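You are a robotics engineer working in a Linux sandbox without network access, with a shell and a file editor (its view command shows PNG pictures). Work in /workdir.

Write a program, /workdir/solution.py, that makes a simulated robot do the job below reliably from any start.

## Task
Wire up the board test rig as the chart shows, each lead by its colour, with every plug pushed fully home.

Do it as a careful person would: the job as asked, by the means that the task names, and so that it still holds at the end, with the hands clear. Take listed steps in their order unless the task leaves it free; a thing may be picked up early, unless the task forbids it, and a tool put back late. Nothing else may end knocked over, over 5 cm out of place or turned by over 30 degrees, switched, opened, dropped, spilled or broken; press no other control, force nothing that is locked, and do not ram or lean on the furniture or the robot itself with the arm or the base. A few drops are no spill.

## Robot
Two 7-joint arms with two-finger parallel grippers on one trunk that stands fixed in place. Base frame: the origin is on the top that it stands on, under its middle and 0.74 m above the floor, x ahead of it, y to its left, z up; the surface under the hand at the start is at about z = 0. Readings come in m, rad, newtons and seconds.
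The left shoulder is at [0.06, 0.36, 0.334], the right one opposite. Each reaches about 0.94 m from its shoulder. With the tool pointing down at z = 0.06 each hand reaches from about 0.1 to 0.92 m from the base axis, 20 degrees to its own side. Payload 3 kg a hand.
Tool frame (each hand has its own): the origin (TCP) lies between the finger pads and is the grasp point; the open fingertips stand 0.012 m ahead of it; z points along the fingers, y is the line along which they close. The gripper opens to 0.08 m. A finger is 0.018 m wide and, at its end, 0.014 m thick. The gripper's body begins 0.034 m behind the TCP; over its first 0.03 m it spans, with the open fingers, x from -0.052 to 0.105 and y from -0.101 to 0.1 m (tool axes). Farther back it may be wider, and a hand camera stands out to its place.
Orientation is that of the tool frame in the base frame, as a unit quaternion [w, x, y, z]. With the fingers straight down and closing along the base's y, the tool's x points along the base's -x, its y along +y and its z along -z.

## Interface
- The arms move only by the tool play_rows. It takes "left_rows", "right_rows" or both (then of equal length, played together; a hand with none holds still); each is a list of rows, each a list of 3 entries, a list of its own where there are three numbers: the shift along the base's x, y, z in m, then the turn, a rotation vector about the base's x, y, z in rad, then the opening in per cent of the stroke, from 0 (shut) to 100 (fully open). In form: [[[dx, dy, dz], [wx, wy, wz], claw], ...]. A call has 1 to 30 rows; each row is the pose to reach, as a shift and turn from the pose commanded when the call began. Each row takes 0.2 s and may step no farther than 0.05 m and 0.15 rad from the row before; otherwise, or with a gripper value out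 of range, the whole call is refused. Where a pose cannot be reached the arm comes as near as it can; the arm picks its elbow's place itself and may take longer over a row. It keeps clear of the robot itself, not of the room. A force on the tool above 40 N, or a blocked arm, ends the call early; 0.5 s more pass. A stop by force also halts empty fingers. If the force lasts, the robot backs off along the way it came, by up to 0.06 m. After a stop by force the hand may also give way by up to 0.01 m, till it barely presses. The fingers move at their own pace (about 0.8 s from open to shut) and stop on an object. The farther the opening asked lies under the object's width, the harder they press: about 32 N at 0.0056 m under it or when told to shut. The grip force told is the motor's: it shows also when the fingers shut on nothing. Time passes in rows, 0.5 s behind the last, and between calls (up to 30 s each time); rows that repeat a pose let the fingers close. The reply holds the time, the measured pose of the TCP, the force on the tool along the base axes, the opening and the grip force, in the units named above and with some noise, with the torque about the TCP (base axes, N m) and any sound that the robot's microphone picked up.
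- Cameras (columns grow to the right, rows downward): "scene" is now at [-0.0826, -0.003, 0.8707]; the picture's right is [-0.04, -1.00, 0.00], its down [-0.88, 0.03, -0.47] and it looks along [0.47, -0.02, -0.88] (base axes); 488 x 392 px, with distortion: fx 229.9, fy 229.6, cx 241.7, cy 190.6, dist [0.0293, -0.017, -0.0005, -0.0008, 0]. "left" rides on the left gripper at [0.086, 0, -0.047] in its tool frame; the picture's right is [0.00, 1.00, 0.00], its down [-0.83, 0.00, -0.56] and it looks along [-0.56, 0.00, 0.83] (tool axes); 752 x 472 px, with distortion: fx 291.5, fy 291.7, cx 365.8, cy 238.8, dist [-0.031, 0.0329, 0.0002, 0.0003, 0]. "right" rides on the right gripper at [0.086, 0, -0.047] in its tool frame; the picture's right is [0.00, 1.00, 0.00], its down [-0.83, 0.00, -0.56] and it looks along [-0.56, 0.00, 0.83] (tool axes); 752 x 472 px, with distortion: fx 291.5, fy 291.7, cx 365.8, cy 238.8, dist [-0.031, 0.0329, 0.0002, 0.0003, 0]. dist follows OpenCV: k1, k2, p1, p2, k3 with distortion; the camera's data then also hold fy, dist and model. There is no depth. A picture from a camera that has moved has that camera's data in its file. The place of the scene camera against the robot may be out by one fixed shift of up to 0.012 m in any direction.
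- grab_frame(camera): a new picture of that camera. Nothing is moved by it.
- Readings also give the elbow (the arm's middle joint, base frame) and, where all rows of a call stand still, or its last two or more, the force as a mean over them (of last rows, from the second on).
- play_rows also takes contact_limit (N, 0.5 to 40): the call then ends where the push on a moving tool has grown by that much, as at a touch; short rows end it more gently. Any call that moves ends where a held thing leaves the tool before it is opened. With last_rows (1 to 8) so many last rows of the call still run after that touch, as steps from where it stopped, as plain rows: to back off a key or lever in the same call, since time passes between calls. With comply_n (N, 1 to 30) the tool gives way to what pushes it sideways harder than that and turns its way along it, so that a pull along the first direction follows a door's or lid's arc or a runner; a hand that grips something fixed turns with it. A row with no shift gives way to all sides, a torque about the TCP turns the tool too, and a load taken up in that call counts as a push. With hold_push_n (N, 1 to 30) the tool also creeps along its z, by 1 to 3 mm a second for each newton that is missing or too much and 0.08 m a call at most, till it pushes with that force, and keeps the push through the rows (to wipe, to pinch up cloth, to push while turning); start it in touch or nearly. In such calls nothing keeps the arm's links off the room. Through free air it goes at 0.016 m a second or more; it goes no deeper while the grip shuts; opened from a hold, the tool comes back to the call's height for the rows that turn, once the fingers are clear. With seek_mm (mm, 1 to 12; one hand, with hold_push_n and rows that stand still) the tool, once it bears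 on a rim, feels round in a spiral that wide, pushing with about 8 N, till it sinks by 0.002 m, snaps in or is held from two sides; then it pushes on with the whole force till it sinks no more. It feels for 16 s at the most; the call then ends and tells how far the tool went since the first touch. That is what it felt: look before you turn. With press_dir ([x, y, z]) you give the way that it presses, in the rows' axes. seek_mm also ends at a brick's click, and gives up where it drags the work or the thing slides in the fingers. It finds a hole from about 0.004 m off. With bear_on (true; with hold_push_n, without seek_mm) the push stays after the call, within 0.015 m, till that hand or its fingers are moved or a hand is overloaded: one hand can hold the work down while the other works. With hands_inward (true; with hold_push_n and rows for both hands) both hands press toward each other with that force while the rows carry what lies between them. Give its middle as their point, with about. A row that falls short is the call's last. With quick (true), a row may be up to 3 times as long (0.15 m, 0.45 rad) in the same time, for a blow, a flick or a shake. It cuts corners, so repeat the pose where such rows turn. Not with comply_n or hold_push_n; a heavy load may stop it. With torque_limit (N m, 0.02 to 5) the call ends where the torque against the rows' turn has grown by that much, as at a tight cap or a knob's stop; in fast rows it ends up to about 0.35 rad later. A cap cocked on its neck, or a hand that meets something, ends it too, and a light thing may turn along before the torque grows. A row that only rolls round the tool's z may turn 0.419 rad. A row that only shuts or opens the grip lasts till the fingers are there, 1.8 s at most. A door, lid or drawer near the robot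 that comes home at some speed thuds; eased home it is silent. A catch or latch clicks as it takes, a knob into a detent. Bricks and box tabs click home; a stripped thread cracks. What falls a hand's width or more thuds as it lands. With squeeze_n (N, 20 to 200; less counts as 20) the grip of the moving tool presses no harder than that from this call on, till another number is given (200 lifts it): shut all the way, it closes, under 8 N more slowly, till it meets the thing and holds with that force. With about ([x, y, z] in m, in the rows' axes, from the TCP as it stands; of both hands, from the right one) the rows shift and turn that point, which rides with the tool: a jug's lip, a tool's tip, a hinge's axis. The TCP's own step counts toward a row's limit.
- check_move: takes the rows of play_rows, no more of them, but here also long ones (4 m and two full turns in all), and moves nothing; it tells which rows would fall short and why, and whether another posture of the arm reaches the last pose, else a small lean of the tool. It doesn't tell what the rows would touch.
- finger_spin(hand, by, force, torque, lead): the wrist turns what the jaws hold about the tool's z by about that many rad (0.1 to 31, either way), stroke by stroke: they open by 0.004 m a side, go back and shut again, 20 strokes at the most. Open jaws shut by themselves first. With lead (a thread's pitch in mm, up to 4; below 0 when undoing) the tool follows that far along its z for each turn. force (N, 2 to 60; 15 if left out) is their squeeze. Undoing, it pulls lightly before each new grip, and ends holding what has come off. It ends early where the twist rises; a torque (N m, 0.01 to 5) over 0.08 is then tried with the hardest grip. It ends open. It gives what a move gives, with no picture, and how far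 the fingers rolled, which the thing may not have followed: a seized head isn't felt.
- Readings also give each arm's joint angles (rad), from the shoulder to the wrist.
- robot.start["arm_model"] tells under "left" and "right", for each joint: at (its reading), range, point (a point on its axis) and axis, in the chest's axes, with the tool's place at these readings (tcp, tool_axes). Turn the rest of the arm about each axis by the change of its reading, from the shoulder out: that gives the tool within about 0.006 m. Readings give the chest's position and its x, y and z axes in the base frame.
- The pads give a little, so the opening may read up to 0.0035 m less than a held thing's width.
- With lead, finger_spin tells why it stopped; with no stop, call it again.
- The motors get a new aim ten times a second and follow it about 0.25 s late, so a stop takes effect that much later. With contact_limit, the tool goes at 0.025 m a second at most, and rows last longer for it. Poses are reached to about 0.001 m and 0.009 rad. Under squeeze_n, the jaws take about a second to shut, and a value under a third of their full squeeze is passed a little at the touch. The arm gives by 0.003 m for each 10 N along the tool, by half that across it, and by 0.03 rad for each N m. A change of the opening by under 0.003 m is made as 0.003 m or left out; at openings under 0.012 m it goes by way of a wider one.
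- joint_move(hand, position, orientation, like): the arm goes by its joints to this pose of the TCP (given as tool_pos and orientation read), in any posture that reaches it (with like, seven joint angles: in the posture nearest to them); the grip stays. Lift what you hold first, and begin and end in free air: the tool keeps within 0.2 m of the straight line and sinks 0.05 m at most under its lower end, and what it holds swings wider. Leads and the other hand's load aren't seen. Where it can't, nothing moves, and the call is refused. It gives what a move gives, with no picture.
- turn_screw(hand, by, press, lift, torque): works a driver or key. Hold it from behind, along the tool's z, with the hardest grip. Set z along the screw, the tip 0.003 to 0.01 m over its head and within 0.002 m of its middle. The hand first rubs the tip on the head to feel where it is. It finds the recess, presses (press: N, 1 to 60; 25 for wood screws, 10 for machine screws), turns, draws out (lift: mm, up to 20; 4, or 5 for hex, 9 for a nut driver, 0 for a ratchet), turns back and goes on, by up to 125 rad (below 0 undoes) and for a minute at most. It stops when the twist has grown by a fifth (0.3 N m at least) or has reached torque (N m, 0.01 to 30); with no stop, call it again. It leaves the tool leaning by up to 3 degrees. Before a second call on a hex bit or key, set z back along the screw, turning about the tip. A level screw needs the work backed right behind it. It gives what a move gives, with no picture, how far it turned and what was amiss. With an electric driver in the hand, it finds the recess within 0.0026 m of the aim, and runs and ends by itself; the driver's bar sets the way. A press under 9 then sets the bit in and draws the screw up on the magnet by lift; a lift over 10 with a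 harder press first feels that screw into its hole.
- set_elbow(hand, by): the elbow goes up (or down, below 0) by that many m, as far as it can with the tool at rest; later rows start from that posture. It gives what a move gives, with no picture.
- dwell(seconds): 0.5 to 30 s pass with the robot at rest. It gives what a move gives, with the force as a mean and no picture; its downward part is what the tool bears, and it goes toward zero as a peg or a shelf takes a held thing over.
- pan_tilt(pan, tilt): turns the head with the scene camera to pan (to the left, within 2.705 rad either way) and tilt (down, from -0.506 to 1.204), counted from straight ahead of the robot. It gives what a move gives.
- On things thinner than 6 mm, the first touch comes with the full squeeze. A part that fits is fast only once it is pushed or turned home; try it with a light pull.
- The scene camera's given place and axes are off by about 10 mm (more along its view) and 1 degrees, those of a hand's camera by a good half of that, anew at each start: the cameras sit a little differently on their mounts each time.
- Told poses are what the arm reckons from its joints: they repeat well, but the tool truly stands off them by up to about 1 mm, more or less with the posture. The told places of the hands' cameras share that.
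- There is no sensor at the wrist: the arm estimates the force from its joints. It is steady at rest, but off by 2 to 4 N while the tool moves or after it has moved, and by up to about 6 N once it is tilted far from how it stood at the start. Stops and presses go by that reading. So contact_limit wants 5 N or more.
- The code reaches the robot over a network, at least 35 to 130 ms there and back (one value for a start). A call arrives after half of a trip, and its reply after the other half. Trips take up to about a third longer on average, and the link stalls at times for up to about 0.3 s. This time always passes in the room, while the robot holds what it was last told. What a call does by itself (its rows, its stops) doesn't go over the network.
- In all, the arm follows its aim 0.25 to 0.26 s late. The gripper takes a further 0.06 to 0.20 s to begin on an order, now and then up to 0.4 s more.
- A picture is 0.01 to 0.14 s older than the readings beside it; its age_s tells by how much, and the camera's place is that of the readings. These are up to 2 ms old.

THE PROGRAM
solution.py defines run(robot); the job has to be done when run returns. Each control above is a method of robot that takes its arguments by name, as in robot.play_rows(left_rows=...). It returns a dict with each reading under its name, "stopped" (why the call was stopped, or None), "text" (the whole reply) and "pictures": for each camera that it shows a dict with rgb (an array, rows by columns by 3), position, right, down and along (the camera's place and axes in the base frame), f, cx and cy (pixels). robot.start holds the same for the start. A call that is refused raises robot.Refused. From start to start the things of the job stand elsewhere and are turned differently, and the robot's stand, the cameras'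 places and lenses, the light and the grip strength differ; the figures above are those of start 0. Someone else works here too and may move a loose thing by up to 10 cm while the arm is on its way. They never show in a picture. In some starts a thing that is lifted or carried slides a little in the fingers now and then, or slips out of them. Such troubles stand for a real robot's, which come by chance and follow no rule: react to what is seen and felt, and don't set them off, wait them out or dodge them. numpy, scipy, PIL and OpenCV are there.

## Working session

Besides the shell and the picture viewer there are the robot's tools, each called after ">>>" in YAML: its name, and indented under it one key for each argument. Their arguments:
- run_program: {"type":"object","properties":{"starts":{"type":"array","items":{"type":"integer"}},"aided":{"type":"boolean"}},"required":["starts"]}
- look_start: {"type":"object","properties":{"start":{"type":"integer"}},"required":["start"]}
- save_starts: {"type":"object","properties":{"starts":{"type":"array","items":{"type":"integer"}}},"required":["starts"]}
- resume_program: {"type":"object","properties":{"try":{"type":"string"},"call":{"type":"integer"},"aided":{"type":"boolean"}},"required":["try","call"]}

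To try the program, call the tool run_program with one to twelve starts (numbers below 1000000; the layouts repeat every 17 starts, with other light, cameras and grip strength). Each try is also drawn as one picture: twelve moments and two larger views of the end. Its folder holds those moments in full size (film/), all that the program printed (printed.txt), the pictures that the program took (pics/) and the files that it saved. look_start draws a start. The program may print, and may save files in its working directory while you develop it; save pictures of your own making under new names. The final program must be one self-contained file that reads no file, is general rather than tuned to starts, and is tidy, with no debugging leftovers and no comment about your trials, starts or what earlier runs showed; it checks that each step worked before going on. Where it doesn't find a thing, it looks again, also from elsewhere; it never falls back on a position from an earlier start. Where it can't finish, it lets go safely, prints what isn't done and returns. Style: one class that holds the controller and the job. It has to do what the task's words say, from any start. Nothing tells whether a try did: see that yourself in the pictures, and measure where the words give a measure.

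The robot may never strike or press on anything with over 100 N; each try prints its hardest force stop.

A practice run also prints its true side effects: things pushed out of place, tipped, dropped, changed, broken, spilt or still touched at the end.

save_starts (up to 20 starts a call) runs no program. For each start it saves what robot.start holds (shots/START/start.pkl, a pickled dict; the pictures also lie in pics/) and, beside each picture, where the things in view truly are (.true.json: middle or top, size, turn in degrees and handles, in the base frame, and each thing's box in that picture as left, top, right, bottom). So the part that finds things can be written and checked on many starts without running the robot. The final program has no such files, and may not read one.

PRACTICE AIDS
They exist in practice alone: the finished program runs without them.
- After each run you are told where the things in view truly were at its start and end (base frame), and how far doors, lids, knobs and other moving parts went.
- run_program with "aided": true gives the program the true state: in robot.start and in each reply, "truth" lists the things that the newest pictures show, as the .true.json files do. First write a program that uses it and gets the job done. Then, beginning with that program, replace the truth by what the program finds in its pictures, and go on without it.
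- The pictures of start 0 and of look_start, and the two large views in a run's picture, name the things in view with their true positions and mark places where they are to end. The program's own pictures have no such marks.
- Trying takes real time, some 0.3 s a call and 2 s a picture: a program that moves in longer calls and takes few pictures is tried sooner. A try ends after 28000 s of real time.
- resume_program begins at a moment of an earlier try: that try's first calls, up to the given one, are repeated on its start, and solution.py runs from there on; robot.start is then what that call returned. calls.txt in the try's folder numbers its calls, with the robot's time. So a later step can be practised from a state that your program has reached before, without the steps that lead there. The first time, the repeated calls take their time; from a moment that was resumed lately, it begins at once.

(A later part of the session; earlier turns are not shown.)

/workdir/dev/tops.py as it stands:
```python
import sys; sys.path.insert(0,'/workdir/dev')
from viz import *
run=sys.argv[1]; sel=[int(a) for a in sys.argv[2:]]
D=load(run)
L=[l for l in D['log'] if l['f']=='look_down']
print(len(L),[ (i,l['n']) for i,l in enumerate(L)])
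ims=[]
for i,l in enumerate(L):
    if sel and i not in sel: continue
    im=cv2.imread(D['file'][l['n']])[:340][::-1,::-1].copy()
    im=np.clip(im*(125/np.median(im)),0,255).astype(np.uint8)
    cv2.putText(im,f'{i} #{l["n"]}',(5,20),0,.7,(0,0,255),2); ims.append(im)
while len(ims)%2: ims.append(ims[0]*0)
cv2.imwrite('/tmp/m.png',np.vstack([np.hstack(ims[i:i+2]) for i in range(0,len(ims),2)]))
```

View /tmp/m.png

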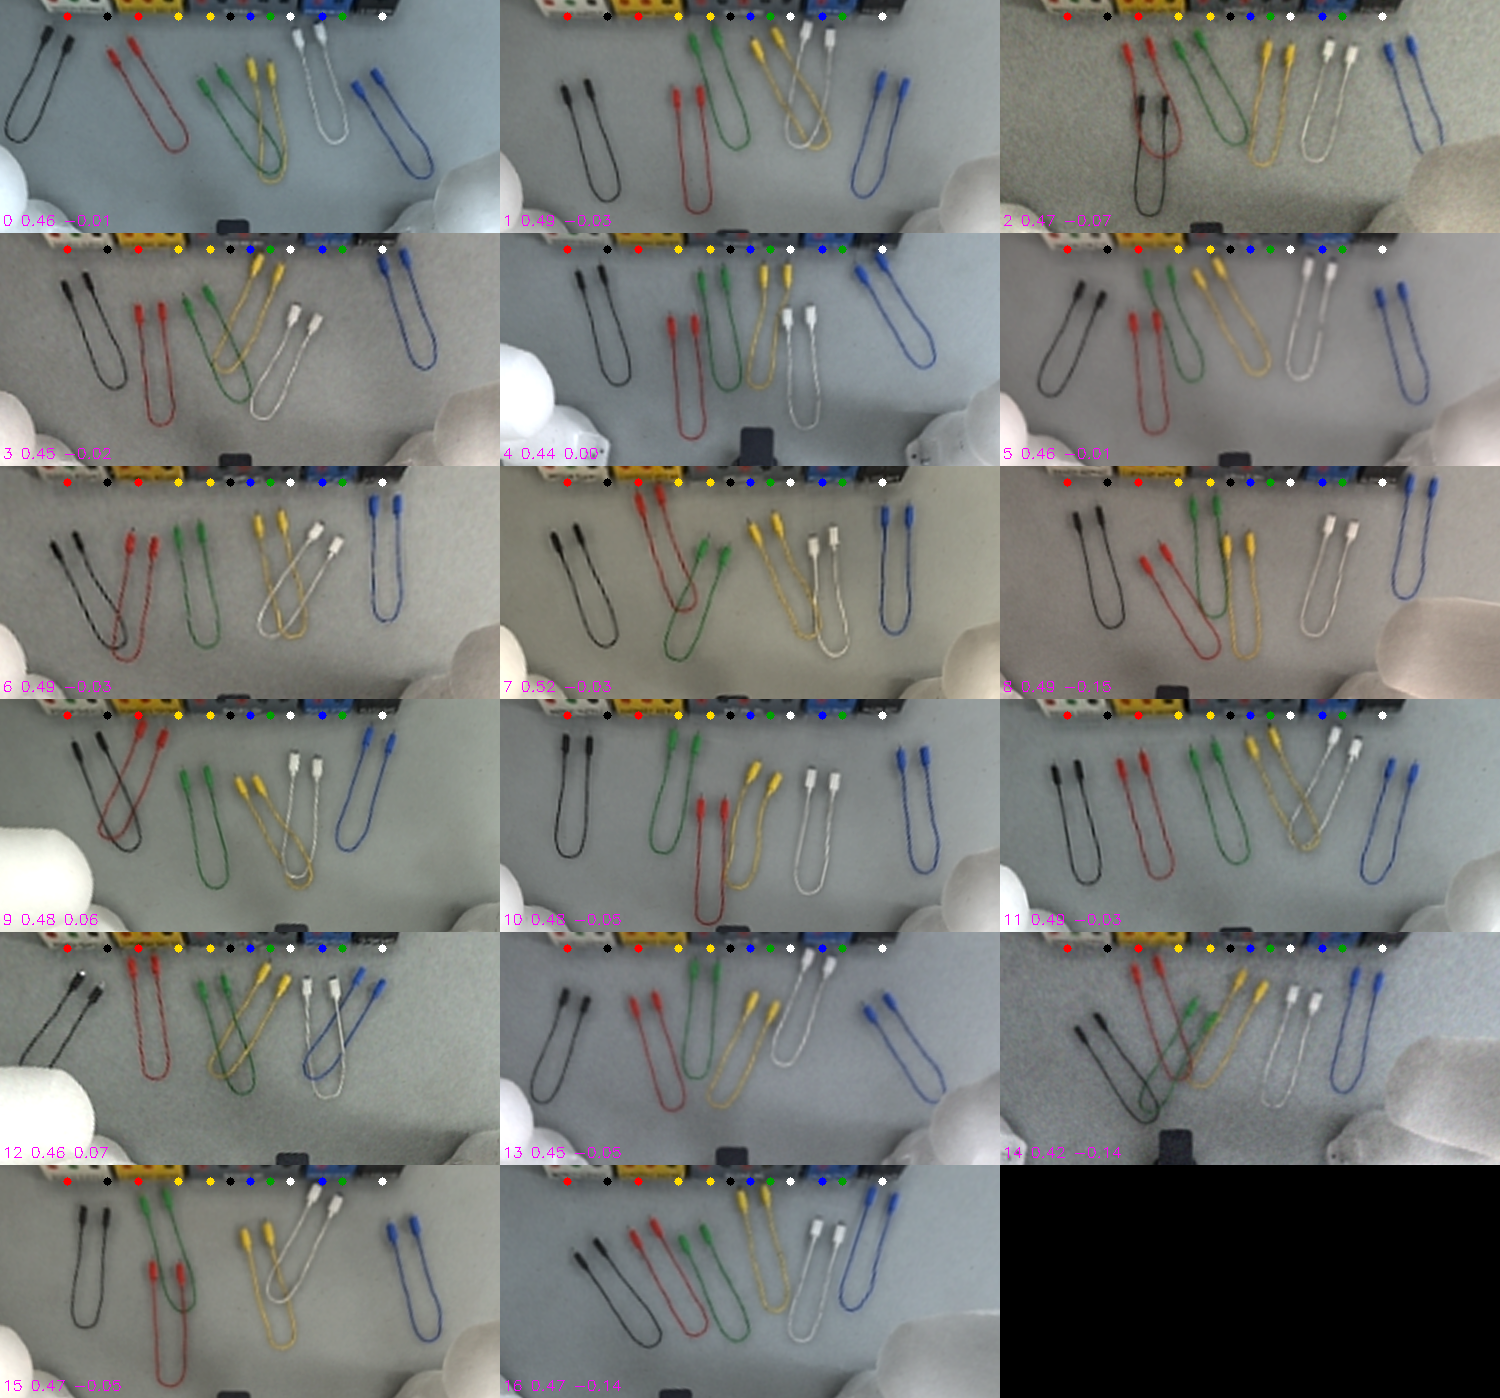

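```bash
cd /workdir; awk '/#45[0-9] /,/#474 /' runs/008_start2/notes.txt | cut -c1-420 | sed -n 8,45p; echo; awk '/#503 /,/#513 /' runs/008_start2/notes.txt | cut -c1-200; grep -E "^(> (next_step|fetch|plug_in)|!! (take|aim|push|plug_in|locate)|= free)|STOP|REFUSED" runs/008_start5/notes.txt | cut -c1-150 | uniq
```

```text
   #452 joint r t862  -> [ 341.4 -232.8  135.1] F [ 0.4 -0.4  0.8] g23.2 q [ 2.7  0.6 -1.9  3.   1.5  0.6 -1.5]   
   #453 play_ r t864 [ -0.   -0.1 -80. ] -> [ 341.9 -232.7   55.1] F [-1.2  0.   1.1] g26.0 q    
   #454 PIC
= fit [ 354.9 -216.9    5.4] e[ 0.4  0.  49.9] -> [ 354.  -215.8    5.5] e[ 0.3 -4.  49.6] 64/64
   #455 play_ r t865 [ -1.5   1.  -18. ] -> [ 340.3 -232.3   36.4] F [-0.9  0.5 -0.4] g26.0 q    
   #456 play_ r t868 [  0.1   0.6 -21.3] -> [ 340.2 -231.4   15.5] F [-0.3 -0.6  1.2] g26.0 q    
   #457 play_ r t869 [0. 0. 0.] -> [ 340.1 -231.4   15.5] F [-0.2 -0.4  1.2] g14.9 q    
= take [ 354.  -215.8    5.5] e[ 0.3 -4.  49.6]
  truth [(array([ 344., -227.,    5.]), 49.0, 90), (array([ 455., -307.,   40.]), 0.0, 90)]
   #458 play_ r t870 [-22.9 -26.9   3.5] -> [ 317.3 -258.3   19.5] F [0.3 0.6 0. ] g14.9 q    
   #459 play_ r t874 [ 0.   0.  80.5] -> [ 317.2 -258.5   99.5] F [-0.4 -0.3 -0.3] g14.9 q    
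> aim (<white [ 345.9 -227.6    5.4] yaw 50 c1.90>, jig USB, [-17.7  -0.   15.3] e[-180.   -14.3  180. ])
   #460 joint r t876  -> [ 347.1 -224.6   99.6] F [-0.2 -2.2  2. ] g14.9 q [ 2.4  0.7 -1.5  2.9  1.7  0.6 -1.3]   
   #461 joint r t878  -> [ 406.5 -158.3  100.5] F [-0.9 -0.7 -2.1] g14.9 q [ 2.1  0.6 -1.3  2.7  1.4  0.4 -0.4]   
   #462 play_ r t879 [ 22.6   0.5 -22. ] -> [ 429.  -157.8   78. ] F [ 0.9 -0.8  0.2] g14.9 q    
   #463 PIC
= socket_offset [ 0.  -0.5 -0.3]
= aim [ 470.9 -139.9   39.7] e[0.  0.  0.4]
  truth [(array([ 434., -157.,   67.]), 1.0, 90), (array([ 455., -307.,   40.]), 0.0, 90)]
> push_home (<white [ 345.9 -227.6    5.4] yaw 50 c1.90>, [ 470.9 -139.9   39.7] e[0.  0.  0.4], [-17.7  -0.   15.3] e[-180.   -14.3  180. ])
   #464 play_ r t880 [ 3.  17.6 -3.8] -> [ 431.6 -138.9   74.3] F [ 0.2 -2.3  0.6] g14.9 q    
   #465 play_ r t882 [  2.4  -1.3 -24.1] -> [ 434.8 -141.1   50.1] F [-0.3 -0.9  0.8] g14.9 q    
   #466 play_ r t883 [1.2 0.9 0.1] -> [ 435.9 -140.5   50.1] F [-0.6 -1.4  0.5] g14.9 q    
   #467 play_ r t886 [10.5  0.1  0. ] -> [ 443.  -139.8   50.6] F [-10.6  -2.8   3.1] g14.9 q    
   #468 play_ r t887 [-3. -0. -0.] -> [ 442.9 -139.9   50.5] F [-0.7 -1.   0.9] g14.9 q    
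   #469 play_ r t899 [0. 0. 0.] -> [ 445.5 -139.7   52.2] F [-8.  -0.7  0.9] g14.9 q   STOP stopped in row 4 (right hand): it sank and bears again, or is held from two sides; the commanded pose is now the measured one clock: 898.8
left_tool_pos: [0.4599, 0.3501, 0.3404]
left_orientation: [-0.149, -0.001, 0.989, 0.0]
left_force: [0.7, -0.2, -0.4]
left_mean force: [0.63, -0.2, -0.5]
left_ft_torque: [-0.11, 0.12, -0.01]
left_finger_gap: 0.0232
left_finger_force: 0.0
left_joint angles: [0.113, -0.269, -0.087, 2.299, 
   #470 play_ r t901 [5.7 0.  0. ] -> [ 446.5 -139.8   52.4] F [-15.2  -1.    4.3] g14.9 q    
   #471 play_ r t903 [4.7 0.  0. ] -> [ 450.3 -139.7   52.1] F [-18.1  -1.5   4.8] g14.9 q  snap  
   #472 play_ r t905 [0. 0. 0.] -> [ 450.3 -139.8   52.1] F [-0.5  0.1  1.3] g25.1 q    
   #473 play_ r t906 [-12.   -0.1  30. ] -> [ 444.2 -139.5   81.9] F [ 0.2 -0.5  0.7] g25.1 q    

   #503 joint r t956  -> [ 411.6 -354.9  134.8] F [-1.4  0.2 -0.9] g21.1 q [ 1.9  1.1 -1.6  2.8  1.4  1.2  0.9]   
   #504 play_ r t957 [ -0.2  -0.2 -79.8] -> [ 412.1 -355.3   55.3] F [-0.9 -1.5  0.5] g49.9 q    
   #505 PIC
= fit [ 420.1 -366.1    6.7] e[ -0.5   0.1 -51.5] -> [ 419.1 -366.5    5.8] e[ -9.2  -1.4 -50.3] 62/65
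   #506 play_ r t958 [ -1.9  -0.4 -18.3] -> [ 409.1 -356.2   36.2] F [-0.3 -0.1  0.8] g49.9 q    
   #507 play_ r t960 [  1.1   0.5 -21.2] -> [ 410.2 -355.2   15.7] F [ 0.  -0.5  1.6] g49.9 q    
   #508 play_ r t962 [0. 0. 0.] -> [ 410.3 -355.2   15.9] F [-0.  -0.5  1.7] g10.9 q    
= take [ 419.1 -366.5    5.8] e[ -9.2  -1.4 -50.3]
  truth []
= free_spot [ 372.5 -355.4    0. ]
   #509 play_ r t965 [-37.8   0.   16. ] -> [ 372.7 -355.4   31.3] F [ 0.8 -1.3  0.6] g10.9 q    
   #510 joint r t967  -> [ 372.9 -359.4   32.9] F [-0.2  0.   0. ] g10.9 q [ 1.7  1.1 -1.2  2.8  1.7  1.   0.4]  STOP stopped (right hand): the force on the tool passed its limit at 40 N (the readings
!! fetch RuntimeError('stopped (right hand): the force on the tool passed its limit at 40 N (the readings are from after the stop); the commanded pose is now the measured one')
!! next_step RuntimeError('stopped (right hand): the force on the tool passed its limit at 40 N (the readings are from after the stop); the commanded pose is now the measured one')
> let_go ()
   #511 play_ r t968 [  0.    0.  -14.9] -> [ 372.3 -360.    24.1] F [-1.2 -0.5  0.2] g10.9 q   STOP stopped in row 1 (right hand): the force on the tool changed by as much as was asked; the commanded
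   #512 play_ r t970 [0. 0. 0.] -> [ 372.  -359.1   23.2] F [-1.1 -1.2  0.1] g19.8 q    
   #513 play_ r t975 [  0.    0.  111.8] -> [ 372.5 -359.5  135.4] F [ 1.2 -0.4  0. ] g19.8 q    
> next_step (black, 0)
> plug_in (<black [376.7 244.8   6.6] yaw -26 c1.89>, jig BAT-, <at [-21.   0.] yaw 0.0 tilt 0.25>)
> next_step (black, 0)
> plug_in (<black [398.8 272.5   5. ] yaw 44 c1.94>, supply -, <at [-21.   0.] yaw 0.0 tilt 0.55>)
   #68 play_ l t112 [  0.    0.8 -21.5] -> [394.5 268.6  17.8] F [1.2 0.3 1.2] g21.0 q   STOP stopped in row 8 (left hand): the force on the tool chan
> next_step (red, 0)
> plug_in (<red [334.7 182.1   6. ] yaw 6 c1.65>, supply +, <at [-21.   0.] yaw 0.0 tilt 0.48>)
   #94 play_ l t155 [ -0.1   0.1 -21.9] -> [330.  182.   18.3] F [ 1.9 -0.2  1.9] g21.0 q   STOP stopped in row 8 (left hand): the force on the tool c
> next_step (red, 0)
> fetch (<red [336.5 141.3   6.6] yaw 3 c1.94>, <at [-84.2  23.9] yaw -0.9 tilt 0.20>, {})
> next_step (red, 1)
> fetch (<red [289.4 140.2   6.5] yaw -69 c1.80>, <at [-43.9  -1.6] yaw 0.2 tilt 0.20>, {})
!! take RuntimeError('something lies under the hand')
> next_step (red, 2)
> fetch (<red [289.6 140.1   7.1] yaw -68 c1.80>, <at [-43.9  -1.6] yaw 0.2 tilt 0.20>, {})
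!! take RuntimeError('something lies under the hand')
> next_step (red, 3)
> fetch (<red [289.4 139.9   6.9] yaw -69 c1.80>, <at [-43.8  -1.8] yaw 0.2 tilt 0.20>, {})
!! take RuntimeError('something lies under the hand')
> next_step (red, 4)
> fetch (<red [289.5 140.1   7. ] yaw -69 c1.80>, <at [-43.8  -1.7] yaw 0.2 tilt 0.20>, {})
!! take RuntimeError('something lies under the hand')
> next_step (red, 5)
> plug_in (<red [289.6 140.    7.1] yaw -69 c1.81>, current meter A, <at [-21.   0.] yaw 0.0 tilt 0.28>)
> next_step (green, 0)
> plug_in (<green [418.3 113.6   6.4] yaw 9 c1.96>, voltage meter COM, <at [-21.   0.] yaw 0.0 tilt 0.28>)
> next_step (green, 0)
> fetch (<green [394.8 107.4   5.7] yaw 51 c1.97>, <at [-24.   0.] yaw -0.3 tilt 0.40>, {})
= free_spot [370.6 107.3   0. ]
> next_step (green, 1)
> plug_in (<green [376.2 109.9   6.6] yaw 34 c1.90>, jig GND, <at [-21.   0.] yaw 0.0 tilt 0.25>)
> next_step (yellow, 0)
> plug_in (<yellow [410.7  64.4   5.7] yaw 28 c1.92>, current meter COM, <at [-21.   0.] yaw 0.0 tilt 0.33>)
> next_step (yellow, 0)
> fetch (<yellow [432.6  27.6   5.3] yaw 11 c1.92>, <at [-44.   -0.4] yaw -0.3 tilt 0.20>, {})
   #310 play_ l t532 [  0.    0.  119.2] -> [355.9  15.4 110.2] F [ 5.7  1.6 -3.5] g16.2 q   STOP stopped in row 18 (left hand): the force on the tool
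> next_step (yellow, 1)
> fetch (<yellow [393.8   8.1   7.1] yaw -22 c1.93>, <at [-132.5   12. ] yaw 0.5 tilt 0.00>, {})
!! take RuntimeError('the plug is no longer where it was seen')
> next_step (yellow, 2)
> fetch (<yellow [393.8   7.8   7.1] yaw -22 c1.94>, <at [-123.2    8.4] yaw 0.7 tilt 0.00>, {})
   #328 play_ l t560 [  0.5   0.2 -22. ] -> [295.9  55.7  15.6] F [0.9 0.6 3.7] g44.0 q   STOP stopped in row 8 (left hand): the force on the tool cha
> next_step (yellow, 3)
> fetch (<yellow [367.   50.    6.2] yaw -16 c1.87>, <at [-103.8   -1.5] yaw 0.0 tilt 0.00>, {})
   #340 play_ l t583 [  0.3   0.4 -22.1] -> [282.3  73.9  12.6] F [1.8 1.  0.4] g15.7 q   STOP stopped in row 8 (left hand): the force on the tool cha
!! take RuntimeError('the fingers shut on nothing')
> next_step (yellow, 4)
> fetch (<yellow [385.4  31.6   5. ] yaw -175 c1.47>, <at [-14.  -0.] yaw 2.8 tilt 0.00>, {})
!! take RuntimeError('the plug is no longer where it was seen')
> next_step (yellow, 5)
> fetch (<yellow [417.3  46.3   6.5] yaw -45 c1.91>, <at [-43.8  -2.1] yaw 0.5 tilt 0.20>, {})
   #357 play_ l t612 [ -0.2  -0.  -21.9] -> [397.5  65.   21.7] F [ 1.2 -0.7  0.2] g22.4 q   STOP stopped in row 8 (left hand): the force on the tool 
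!! take RuntimeError('something lies under the hand')
> next_step (white, 0)
> plug_in (<white [ 426.  -134.7    6.5] yaw -7 c1.87>, jig USB, <at [-21.   0.] yaw 0.0 tilt 0.30>)
> next_step (white, 0)
> fetch (<white [ 418.8 -176.     4.7] yaw -11 c1.68>, <at [-24.   0.] yaw 0.0 tilt 0.40>, {})
= free_spot [ 369.2 -199.9    0. ]
> next_step (white, 1)
> fetch (<white [ 384.9 -204.7    5.1] yaw -33 c1.88>, <at [-14.  -0.] yaw 0.0 tilt 0.20>, {})
= free_spot [ 369.2 -210.6    0. ]
> next_step (white, 2)
> plug_in (<white [ 372.1 -213.8    5. ] yaw -29 c1.87>, flash unit USB, <at [-21.   0.] yaw 0.0 tilt 0.25>)
> next_step (blue, 0)
> plug_in (<blue [ 370.8 -264.1    6.2] yaw 15 c1.90>, jig RAIL, <at [-21.   0.] yaw 0.0 tilt 0.25>)
> next_step (blue, 0)
> plug_in (<blue [ 383.8 -294.8    7.5] yaw -48 c1.94>, voltage meter V, <at [-21.   0.] yaw 0.0 tilt 0.28>)
```

```bash
cd /workdir; awk '/next_step \(red, 1\)/,/next_step \(red, 2\)/' runs/008_start5/notes.txt | cut -c1-200;  awk '/#30[0-9] /,/#315 /' runs/008_start5/notes.txt | cut -c1-160; python3 dev/tops.py 008_start5 4 5 6 7 14 15 16 17 19 20
```

```text
> next_step (red, 1)
> locate (red)
   #125 joint l t211  -> [258.3 173.2 139.3] F [ 1.8  1.4 -0.4] g16.0 q [ 2.4 -0.4 -1.5  2.7  2.4 -0.6 -2.1]   
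   #126 joint l t214  -> [278.5 171.4 141.6] F [1.4 0.  0.9] g16.0 q [ 2.8  0.9 -1.8  3.   1.2  1.  -0.6]   
   #127 joint l t216  -> [356.2 162.4 150. ] F [-0.7 -0.4 -1.1] g16.0 q [ 2.2  0.8 -1.6  2.6  1.   1.3 -0.2]   
   #128 PIC
= look_down <red [289.4 140.2   6.5] yaw -69 c1.80> <green [411.9 155.4   6.4] yaw 8 c1.95> <green [417.1 113.8   5.8] yaw 9 c1.78> <yellow [410.5  64.5   4.8] yaw 29 c1.95>
= locate <red [289.4 140.2   6.5] yaw -69 c1.80> <green [411.9 155.4   6.4] yaw 8 c1.95> <green [417.1 113.8   5.8] yaw 9 c1.78> <yellow [410.5  64.5   4.8] yaw 29 c1.95>
= plan_plugging_grasp None
= plan_plugging_grasp None
= plan_fetching_grasp <at [-43.9  -1.6] yaw 0.2 tilt 0.20>
> fetch (<red [289.4 140.2   6.5] yaw -69 c1.80>, <at [-43.9  -1.6] yaw 0.2 tilt 0.20>, {})
> take (<red [289.4 140.2   6.5] yaw -69 c1.80>, <at [-43.9  -1.6] yaw 0.2 tilt 0.20>)
   #129 joint l t220  -> [296.8 166.2 139. ] F [ 0.9 -0.5 -0.7] g16.0 q [ 2.8  0.8 -1.8  2.9  1.2  0.8 -1. ]   
   #130 joint l t223  -> [287.1 166.5 136.5] F [ 1.1 -0.9  0.1] g16.0 q [ 2.4 -0.5 -1.5  2.7  2.2 -0.6 -2.3]   
   #131 joint l t224  -> [276.5 167.4 135.1] F [ 1.7 -0.2 -0.7] g16.0 q [ 2.2 -0.3 -1.3  2.7  2.4 -0.4 -2.6]   
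   #132 play_ l t225 [  0.5  -0.  -81.1] -> [277.  167.4  83.1] F [ 1.9  0.1 -1.1] g16.0 q    
   #133 PIC
= fit [294.5 127.1   6.5] e[  0.3   0.  -68.5] -> [294.6 126.6   6.1] e[  5.1  -0.7 -68.2] 57/64
   #134 play_ l t227 [ -0.2  -0.7 -47.1] -> [277.5 166.8  37.2] F [ 0.8 -1.5  0. ] g16.0 q    
   #135 play_ l t228 [ -0.7  -0.1 -23.2] -> [277.5 166.7  37.2] F [ 1.  -0.9 -0.9] g16.0 q    
!! take RuntimeError('something lies under the hand')
!! fetch RuntimeError('something lies under the hand')
!! next_step RuntimeError('something lies under the hand')
> let_go ()
   #136 play_ l t231 [ 0.   0.  97.8] -> [277.5 167.1  95.6] F [ 0.7 -1.4 -2.5] g16.0 q    
> next_step (red, 2)
   #300 PIC
= look_down <yellow [432.6  27.6   5.3] yaw 11 c1.92> <white [ 427.  -132.7    6.2] yaw -6 c1.86> <white [ 419.2 -173.1    5.9] yaw -12 c1.67>
= locate <yellow [432.6  27.6   5.3] yaw 11 c1.92> <white [ 427.  -132.7    6.2] yaw -6 c1.86> <white [ 419.2 -173.1    5.9] yaw -12 c1.67>
= plan_plugging_grasp None
= plan_plugging_grasp None
= plan_fetching_grasp <at [-44.   -0.4] yaw -0.3 tilt 0.20>
> fetch (<yellow [432.6  27.6   5.3] yaw 11 c1.92>, <at [-44.   -0.4] yaw -0.3 tilt 0.20>, {})
> take (<yellow [432.6  27.6   5.3] yaw 11 c1.92>, <at [-44.   -0.4] yaw -0.3 tilt 0.20>)
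   #301 joint l t515  -> [403.2  21.1 135.2] F [1.5 1.1 0.6] g21.0 q [ 2.2  0.7 -1.3  2.5  1.   0.6  0.1]   
   #302 play_ l t517 [  0.    0.3 -81.2] -> [403.   22.   53.4] F [ 2.5  1.6 -0.1] g21.0 q    
   #303 PIC
= fit [446.3  30.3   5.3] e[-2.4  0.1 11.1] -> [447.9  29.9   5.7] e[-7.8 -3.  10.5] 47/64
   #304 play_ l t518 [  1.8  -0.5 -17.4] -> [404.7  21.3  36.6] F [1.2 1.9 0.4] g21.0 q    
   #305 play_ l t520 [  0.1   0.2 -22.6] -> [405.2  21.6  14.3] F [0.1 1.6 0.4] g21.0 q    
   #306 play_ l t522 [0. 0. 0.] -> [405.2  21.8  14.3] F [-0.3  2.6  2. ] g5.2 q    
= take [447.9  29.9   5.7] e[-7.8 -3.  10.5]
  truth [(array([457., 111.,  40.]), 0.0, 90), (array([433.,  28.,   6.]), 11.0, 90)]
   #307 play_ l t525 [-49.7  -5.9   8. ] -> [355.6  15.7  21.9] F [ 2.1 -0.2 -1.7] g5.2 q    
   #308 play_ l t526 [ 0.   0.  -5.6] -> [355.4  15.5  15.8] F [ 1.7 -0.9 -1.5] g5.2 q    
   #309 play_ l t527 [0. 0. 0.] -> [355.5  15.5  15.8] F [ 1.7 -0.9 -1.4] g16.2 q    
   #310 play_ l t532 [  0.    0.  119.2] -> [355.9  15.4 110.2] F [ 5.7  1.6 -3.5] g16.2 q   STOP stopped in row 18 (left hand): the force on the tool changed b
   #311 play_ l t532 [  0.   0. -20.] -> [355.3  15.7  90.5] F [2.3 2.  1.2] g16.2 q    
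   #312 play_ l t535 [ 3.2 39.9 -0.2] -> [358.5  55.2  91.1] F [ 3.   1.2 -0.1] g70.0 q    
   #313 play_ l t537 [ 0.   0.  43.9] -> [358.   55.5 134.5] F [ 1.2  1.5 -0.8] g70.0 q    
> next_step (yellow, 1)
> locate (yellow)
   #314 joint l t539  -> [446.1  22.  150.3] F [0.5 1.  0.1] g70.0 q [ 1.7  0.6 -1.1  2.1  0.8  1.2  0.1]   
   #315 PIC
27 [(0, 22), (1, 35), (2, 38), (3, 62), (4, 87), (5, 112), (6, 128), (7, 141), (8, 156), (9, 171), (10, 186), (11, 213), (12, 242), (13, 256), (14, 278), (15, 300), (16, 315), (17, 323), (18, 335), (19, 344), (20, 350), (21, 363), (22, 384), (23, 400), (24, 415), (25, 440), (26, 465)]
```

View /tmp/m.png

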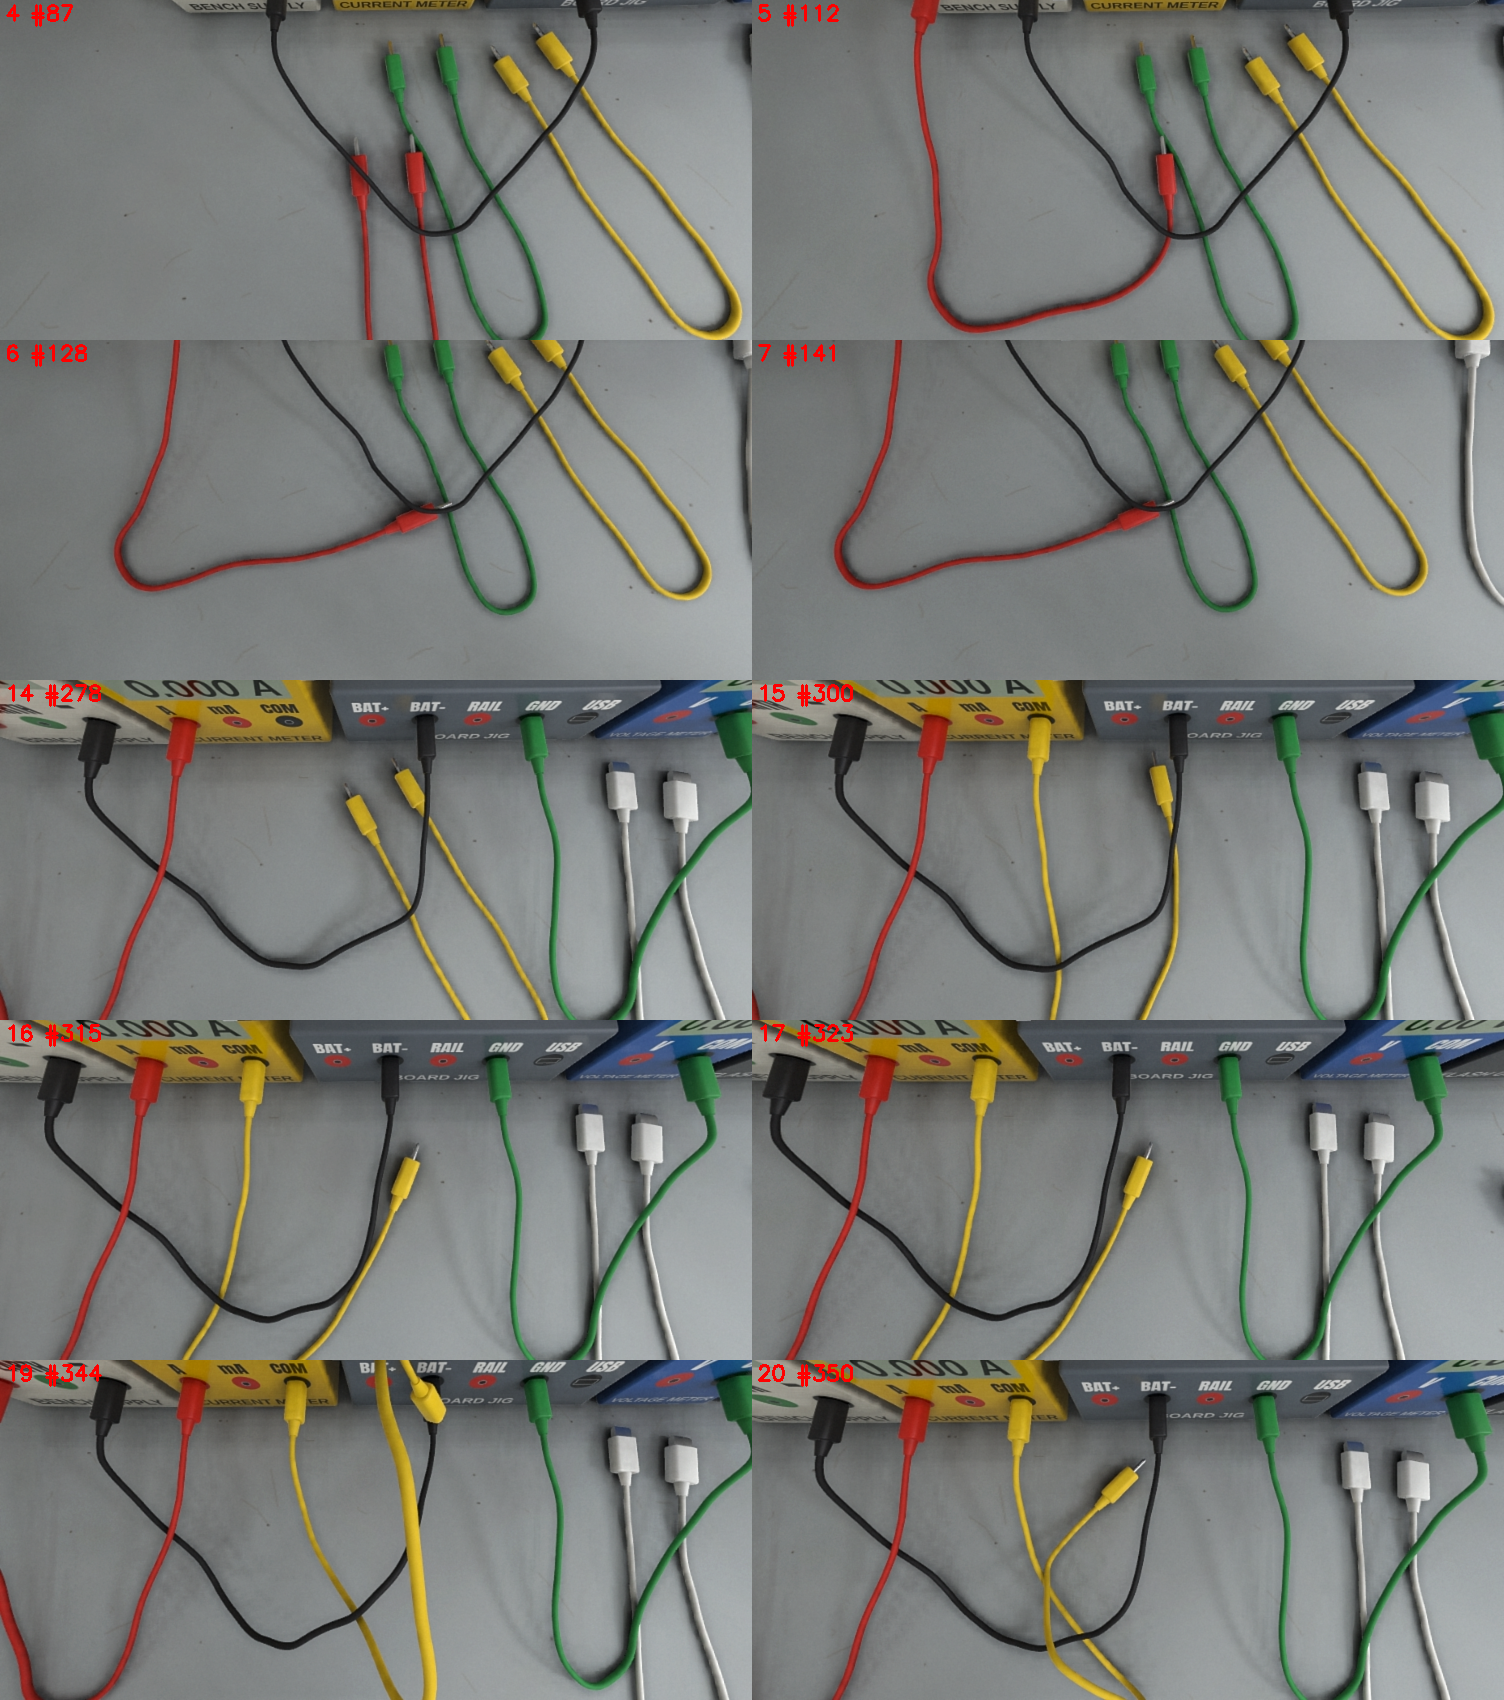

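```bash
cd /workdir; grep -B3 -A6 "take RuntimeError('the fingers shut" runs/008_start[05]/notes.txt | grep "#" | cut -c1-170; grep -h -B1 "^= take" runs/008_start*/notes.txt | grep -o " g[0-9.]* " | sort | uniq -c | tr '\n' ' '; grep -h "g0\.[0-9]" runs/008_start*/notes.txt | grep -o " g0[0-9.]* " | sort | uniq -c; grep -h "heard\|snap\|thud\|click" runs/008_start*/notes.txt | grep -o "F \[.*" | cut -c1-60 | tr '\n' ';'
```

```text
runs/008_start0/notes.txt-   #221 play_ l t376 [ -0.8   0.6 -17.1] -> [ 343.7 -128.5   36.2] F [-0.6 -1.   1.5] g16.1 q    
runs/008_start0/notes.txt-   #222 play_ l t378 [  0.6   0.3 -22.2] -> [ 344.4 -128.8   17.3] F [-1.2 -0.6  3.6] g16.1 q   STOP stopped in row 8 (left hand): the force on 
runs/008_start0/notes.txt-   #223 play_ l t380 [0. 0. 0.] -> [ 344.6 -127.9   17.8] F [-1.2 -1.   2.2] g0.0 q    
runs/008_start0/notes.txt-   #224 play_ l t385 [  0.    0.  117.2] -> [ 344.5 -128.1  134.2] F [ 0.2 -1.5  0.6] g0.0 q    
runs/008_start5/notes.txt-   #339 play_ l t580 [  1.1   1.5 -18.1] -> [281.3  73.6  34.6] F [1.6 0.6 0.5] g15.7 q    
runs/008_start5/notes.txt-   #340 play_ l t583 [  0.3   0.4 -22.1] -> [282.3  73.9  12.6] F [1.8 1.  0.4] g15.7 q   STOP stopped in row 8 (left hand): the force on the to
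runs/008_start5/notes.txt-   #341 play_ l t585 [0. 0. 0.] -> [282.3  73.9  12.6] F [1.6 0.8 0.3] g1.4 q    
runs/008_start5/notes.txt-   #342 play_ l t590 [  0.    0.  122.4] -> [282.3  74.5 135.3] F [ 0.3 -0.1  0.1] g1.4 q    
      1  g1.8        2  g1.9        1  g10.8        9  g10.9       16  g11.0        1  g11.1        1  g11.2        2  g11.5        1  g11.8        1  g14.3        4  g14.6        1  g14.8        6  g14.9        2  g15.0        2  g15.2        1  g2.0        3  g2.5        1  g2.9        1  g4.0        1  g5.2       99  g0.0 
F [-9.2  2.4  2.8] g11.0 q  snap  ;F [-10.1  -2.6   0.9] g11.0 q  snap  ;F [-15.5   0.2   2.1] g11.0 q  snap  ;F [-12.1   0.1   1.5] g11.0 q  snap  ;F [-24.   -0.1   3.1] g11.0 q  snap  ;F [-20.2  -5.8   4. ] g11.0 q  snap  ;F [-15.2  -2.3   2. ] g15.2 q  snap  ;F [-12.6  -1.3  -1.9] g11.0 q  snap  ;F [-19.6  -1.1   0.7] g11.0 q  snap  ;F [-11.3  -1.9  -1. ] g10.9 q  snap  ;F [-16.4  -4.1   0.6] g11.2 q  snap  ;F [-12.2  -1.    1.2] g10.9 q  snap  ;F [-14.2  -5.2   0.3] g10.9 q  snap  ;F [-15.8   1.6   0.9] g14.9 q  snap  ;F [-18.1  -1.5   4.8] g14.9 q  snap  ;F [-12.6  -3.3   2.3] g10.9 q  snap  ;F [-9.3 -1.9  0.8] g11.2 q  snap  ;F [-9.3  3.4  2.4] g11.0 q  snap  ;F [-12.9  -1.7  -0.6] g11.0 q  snap  ;F [-15.7  -2.   -1.5] g11.1 q  snap  ;F [-10.4   0.3   2.3] g11.0 q  snap  ;F [-9.4 -0.2  4. ] g11.0 q  snap  ;F [-18.6   4.2   2.3] g11.0 q  snap  ;F [-6.4  0.3  0.1] g11.0 q  snap  ;F [-12.1  -0.4   3. ] g15.0 q  snap  ;F [-7.6  1.1 -2.4] g15.0 q  snap  ;F [-17.6  -4.7   7.2] g11.0 q  snap  ;F [-12.1   0.2   4.6] g11.0 q  snap  ;
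```

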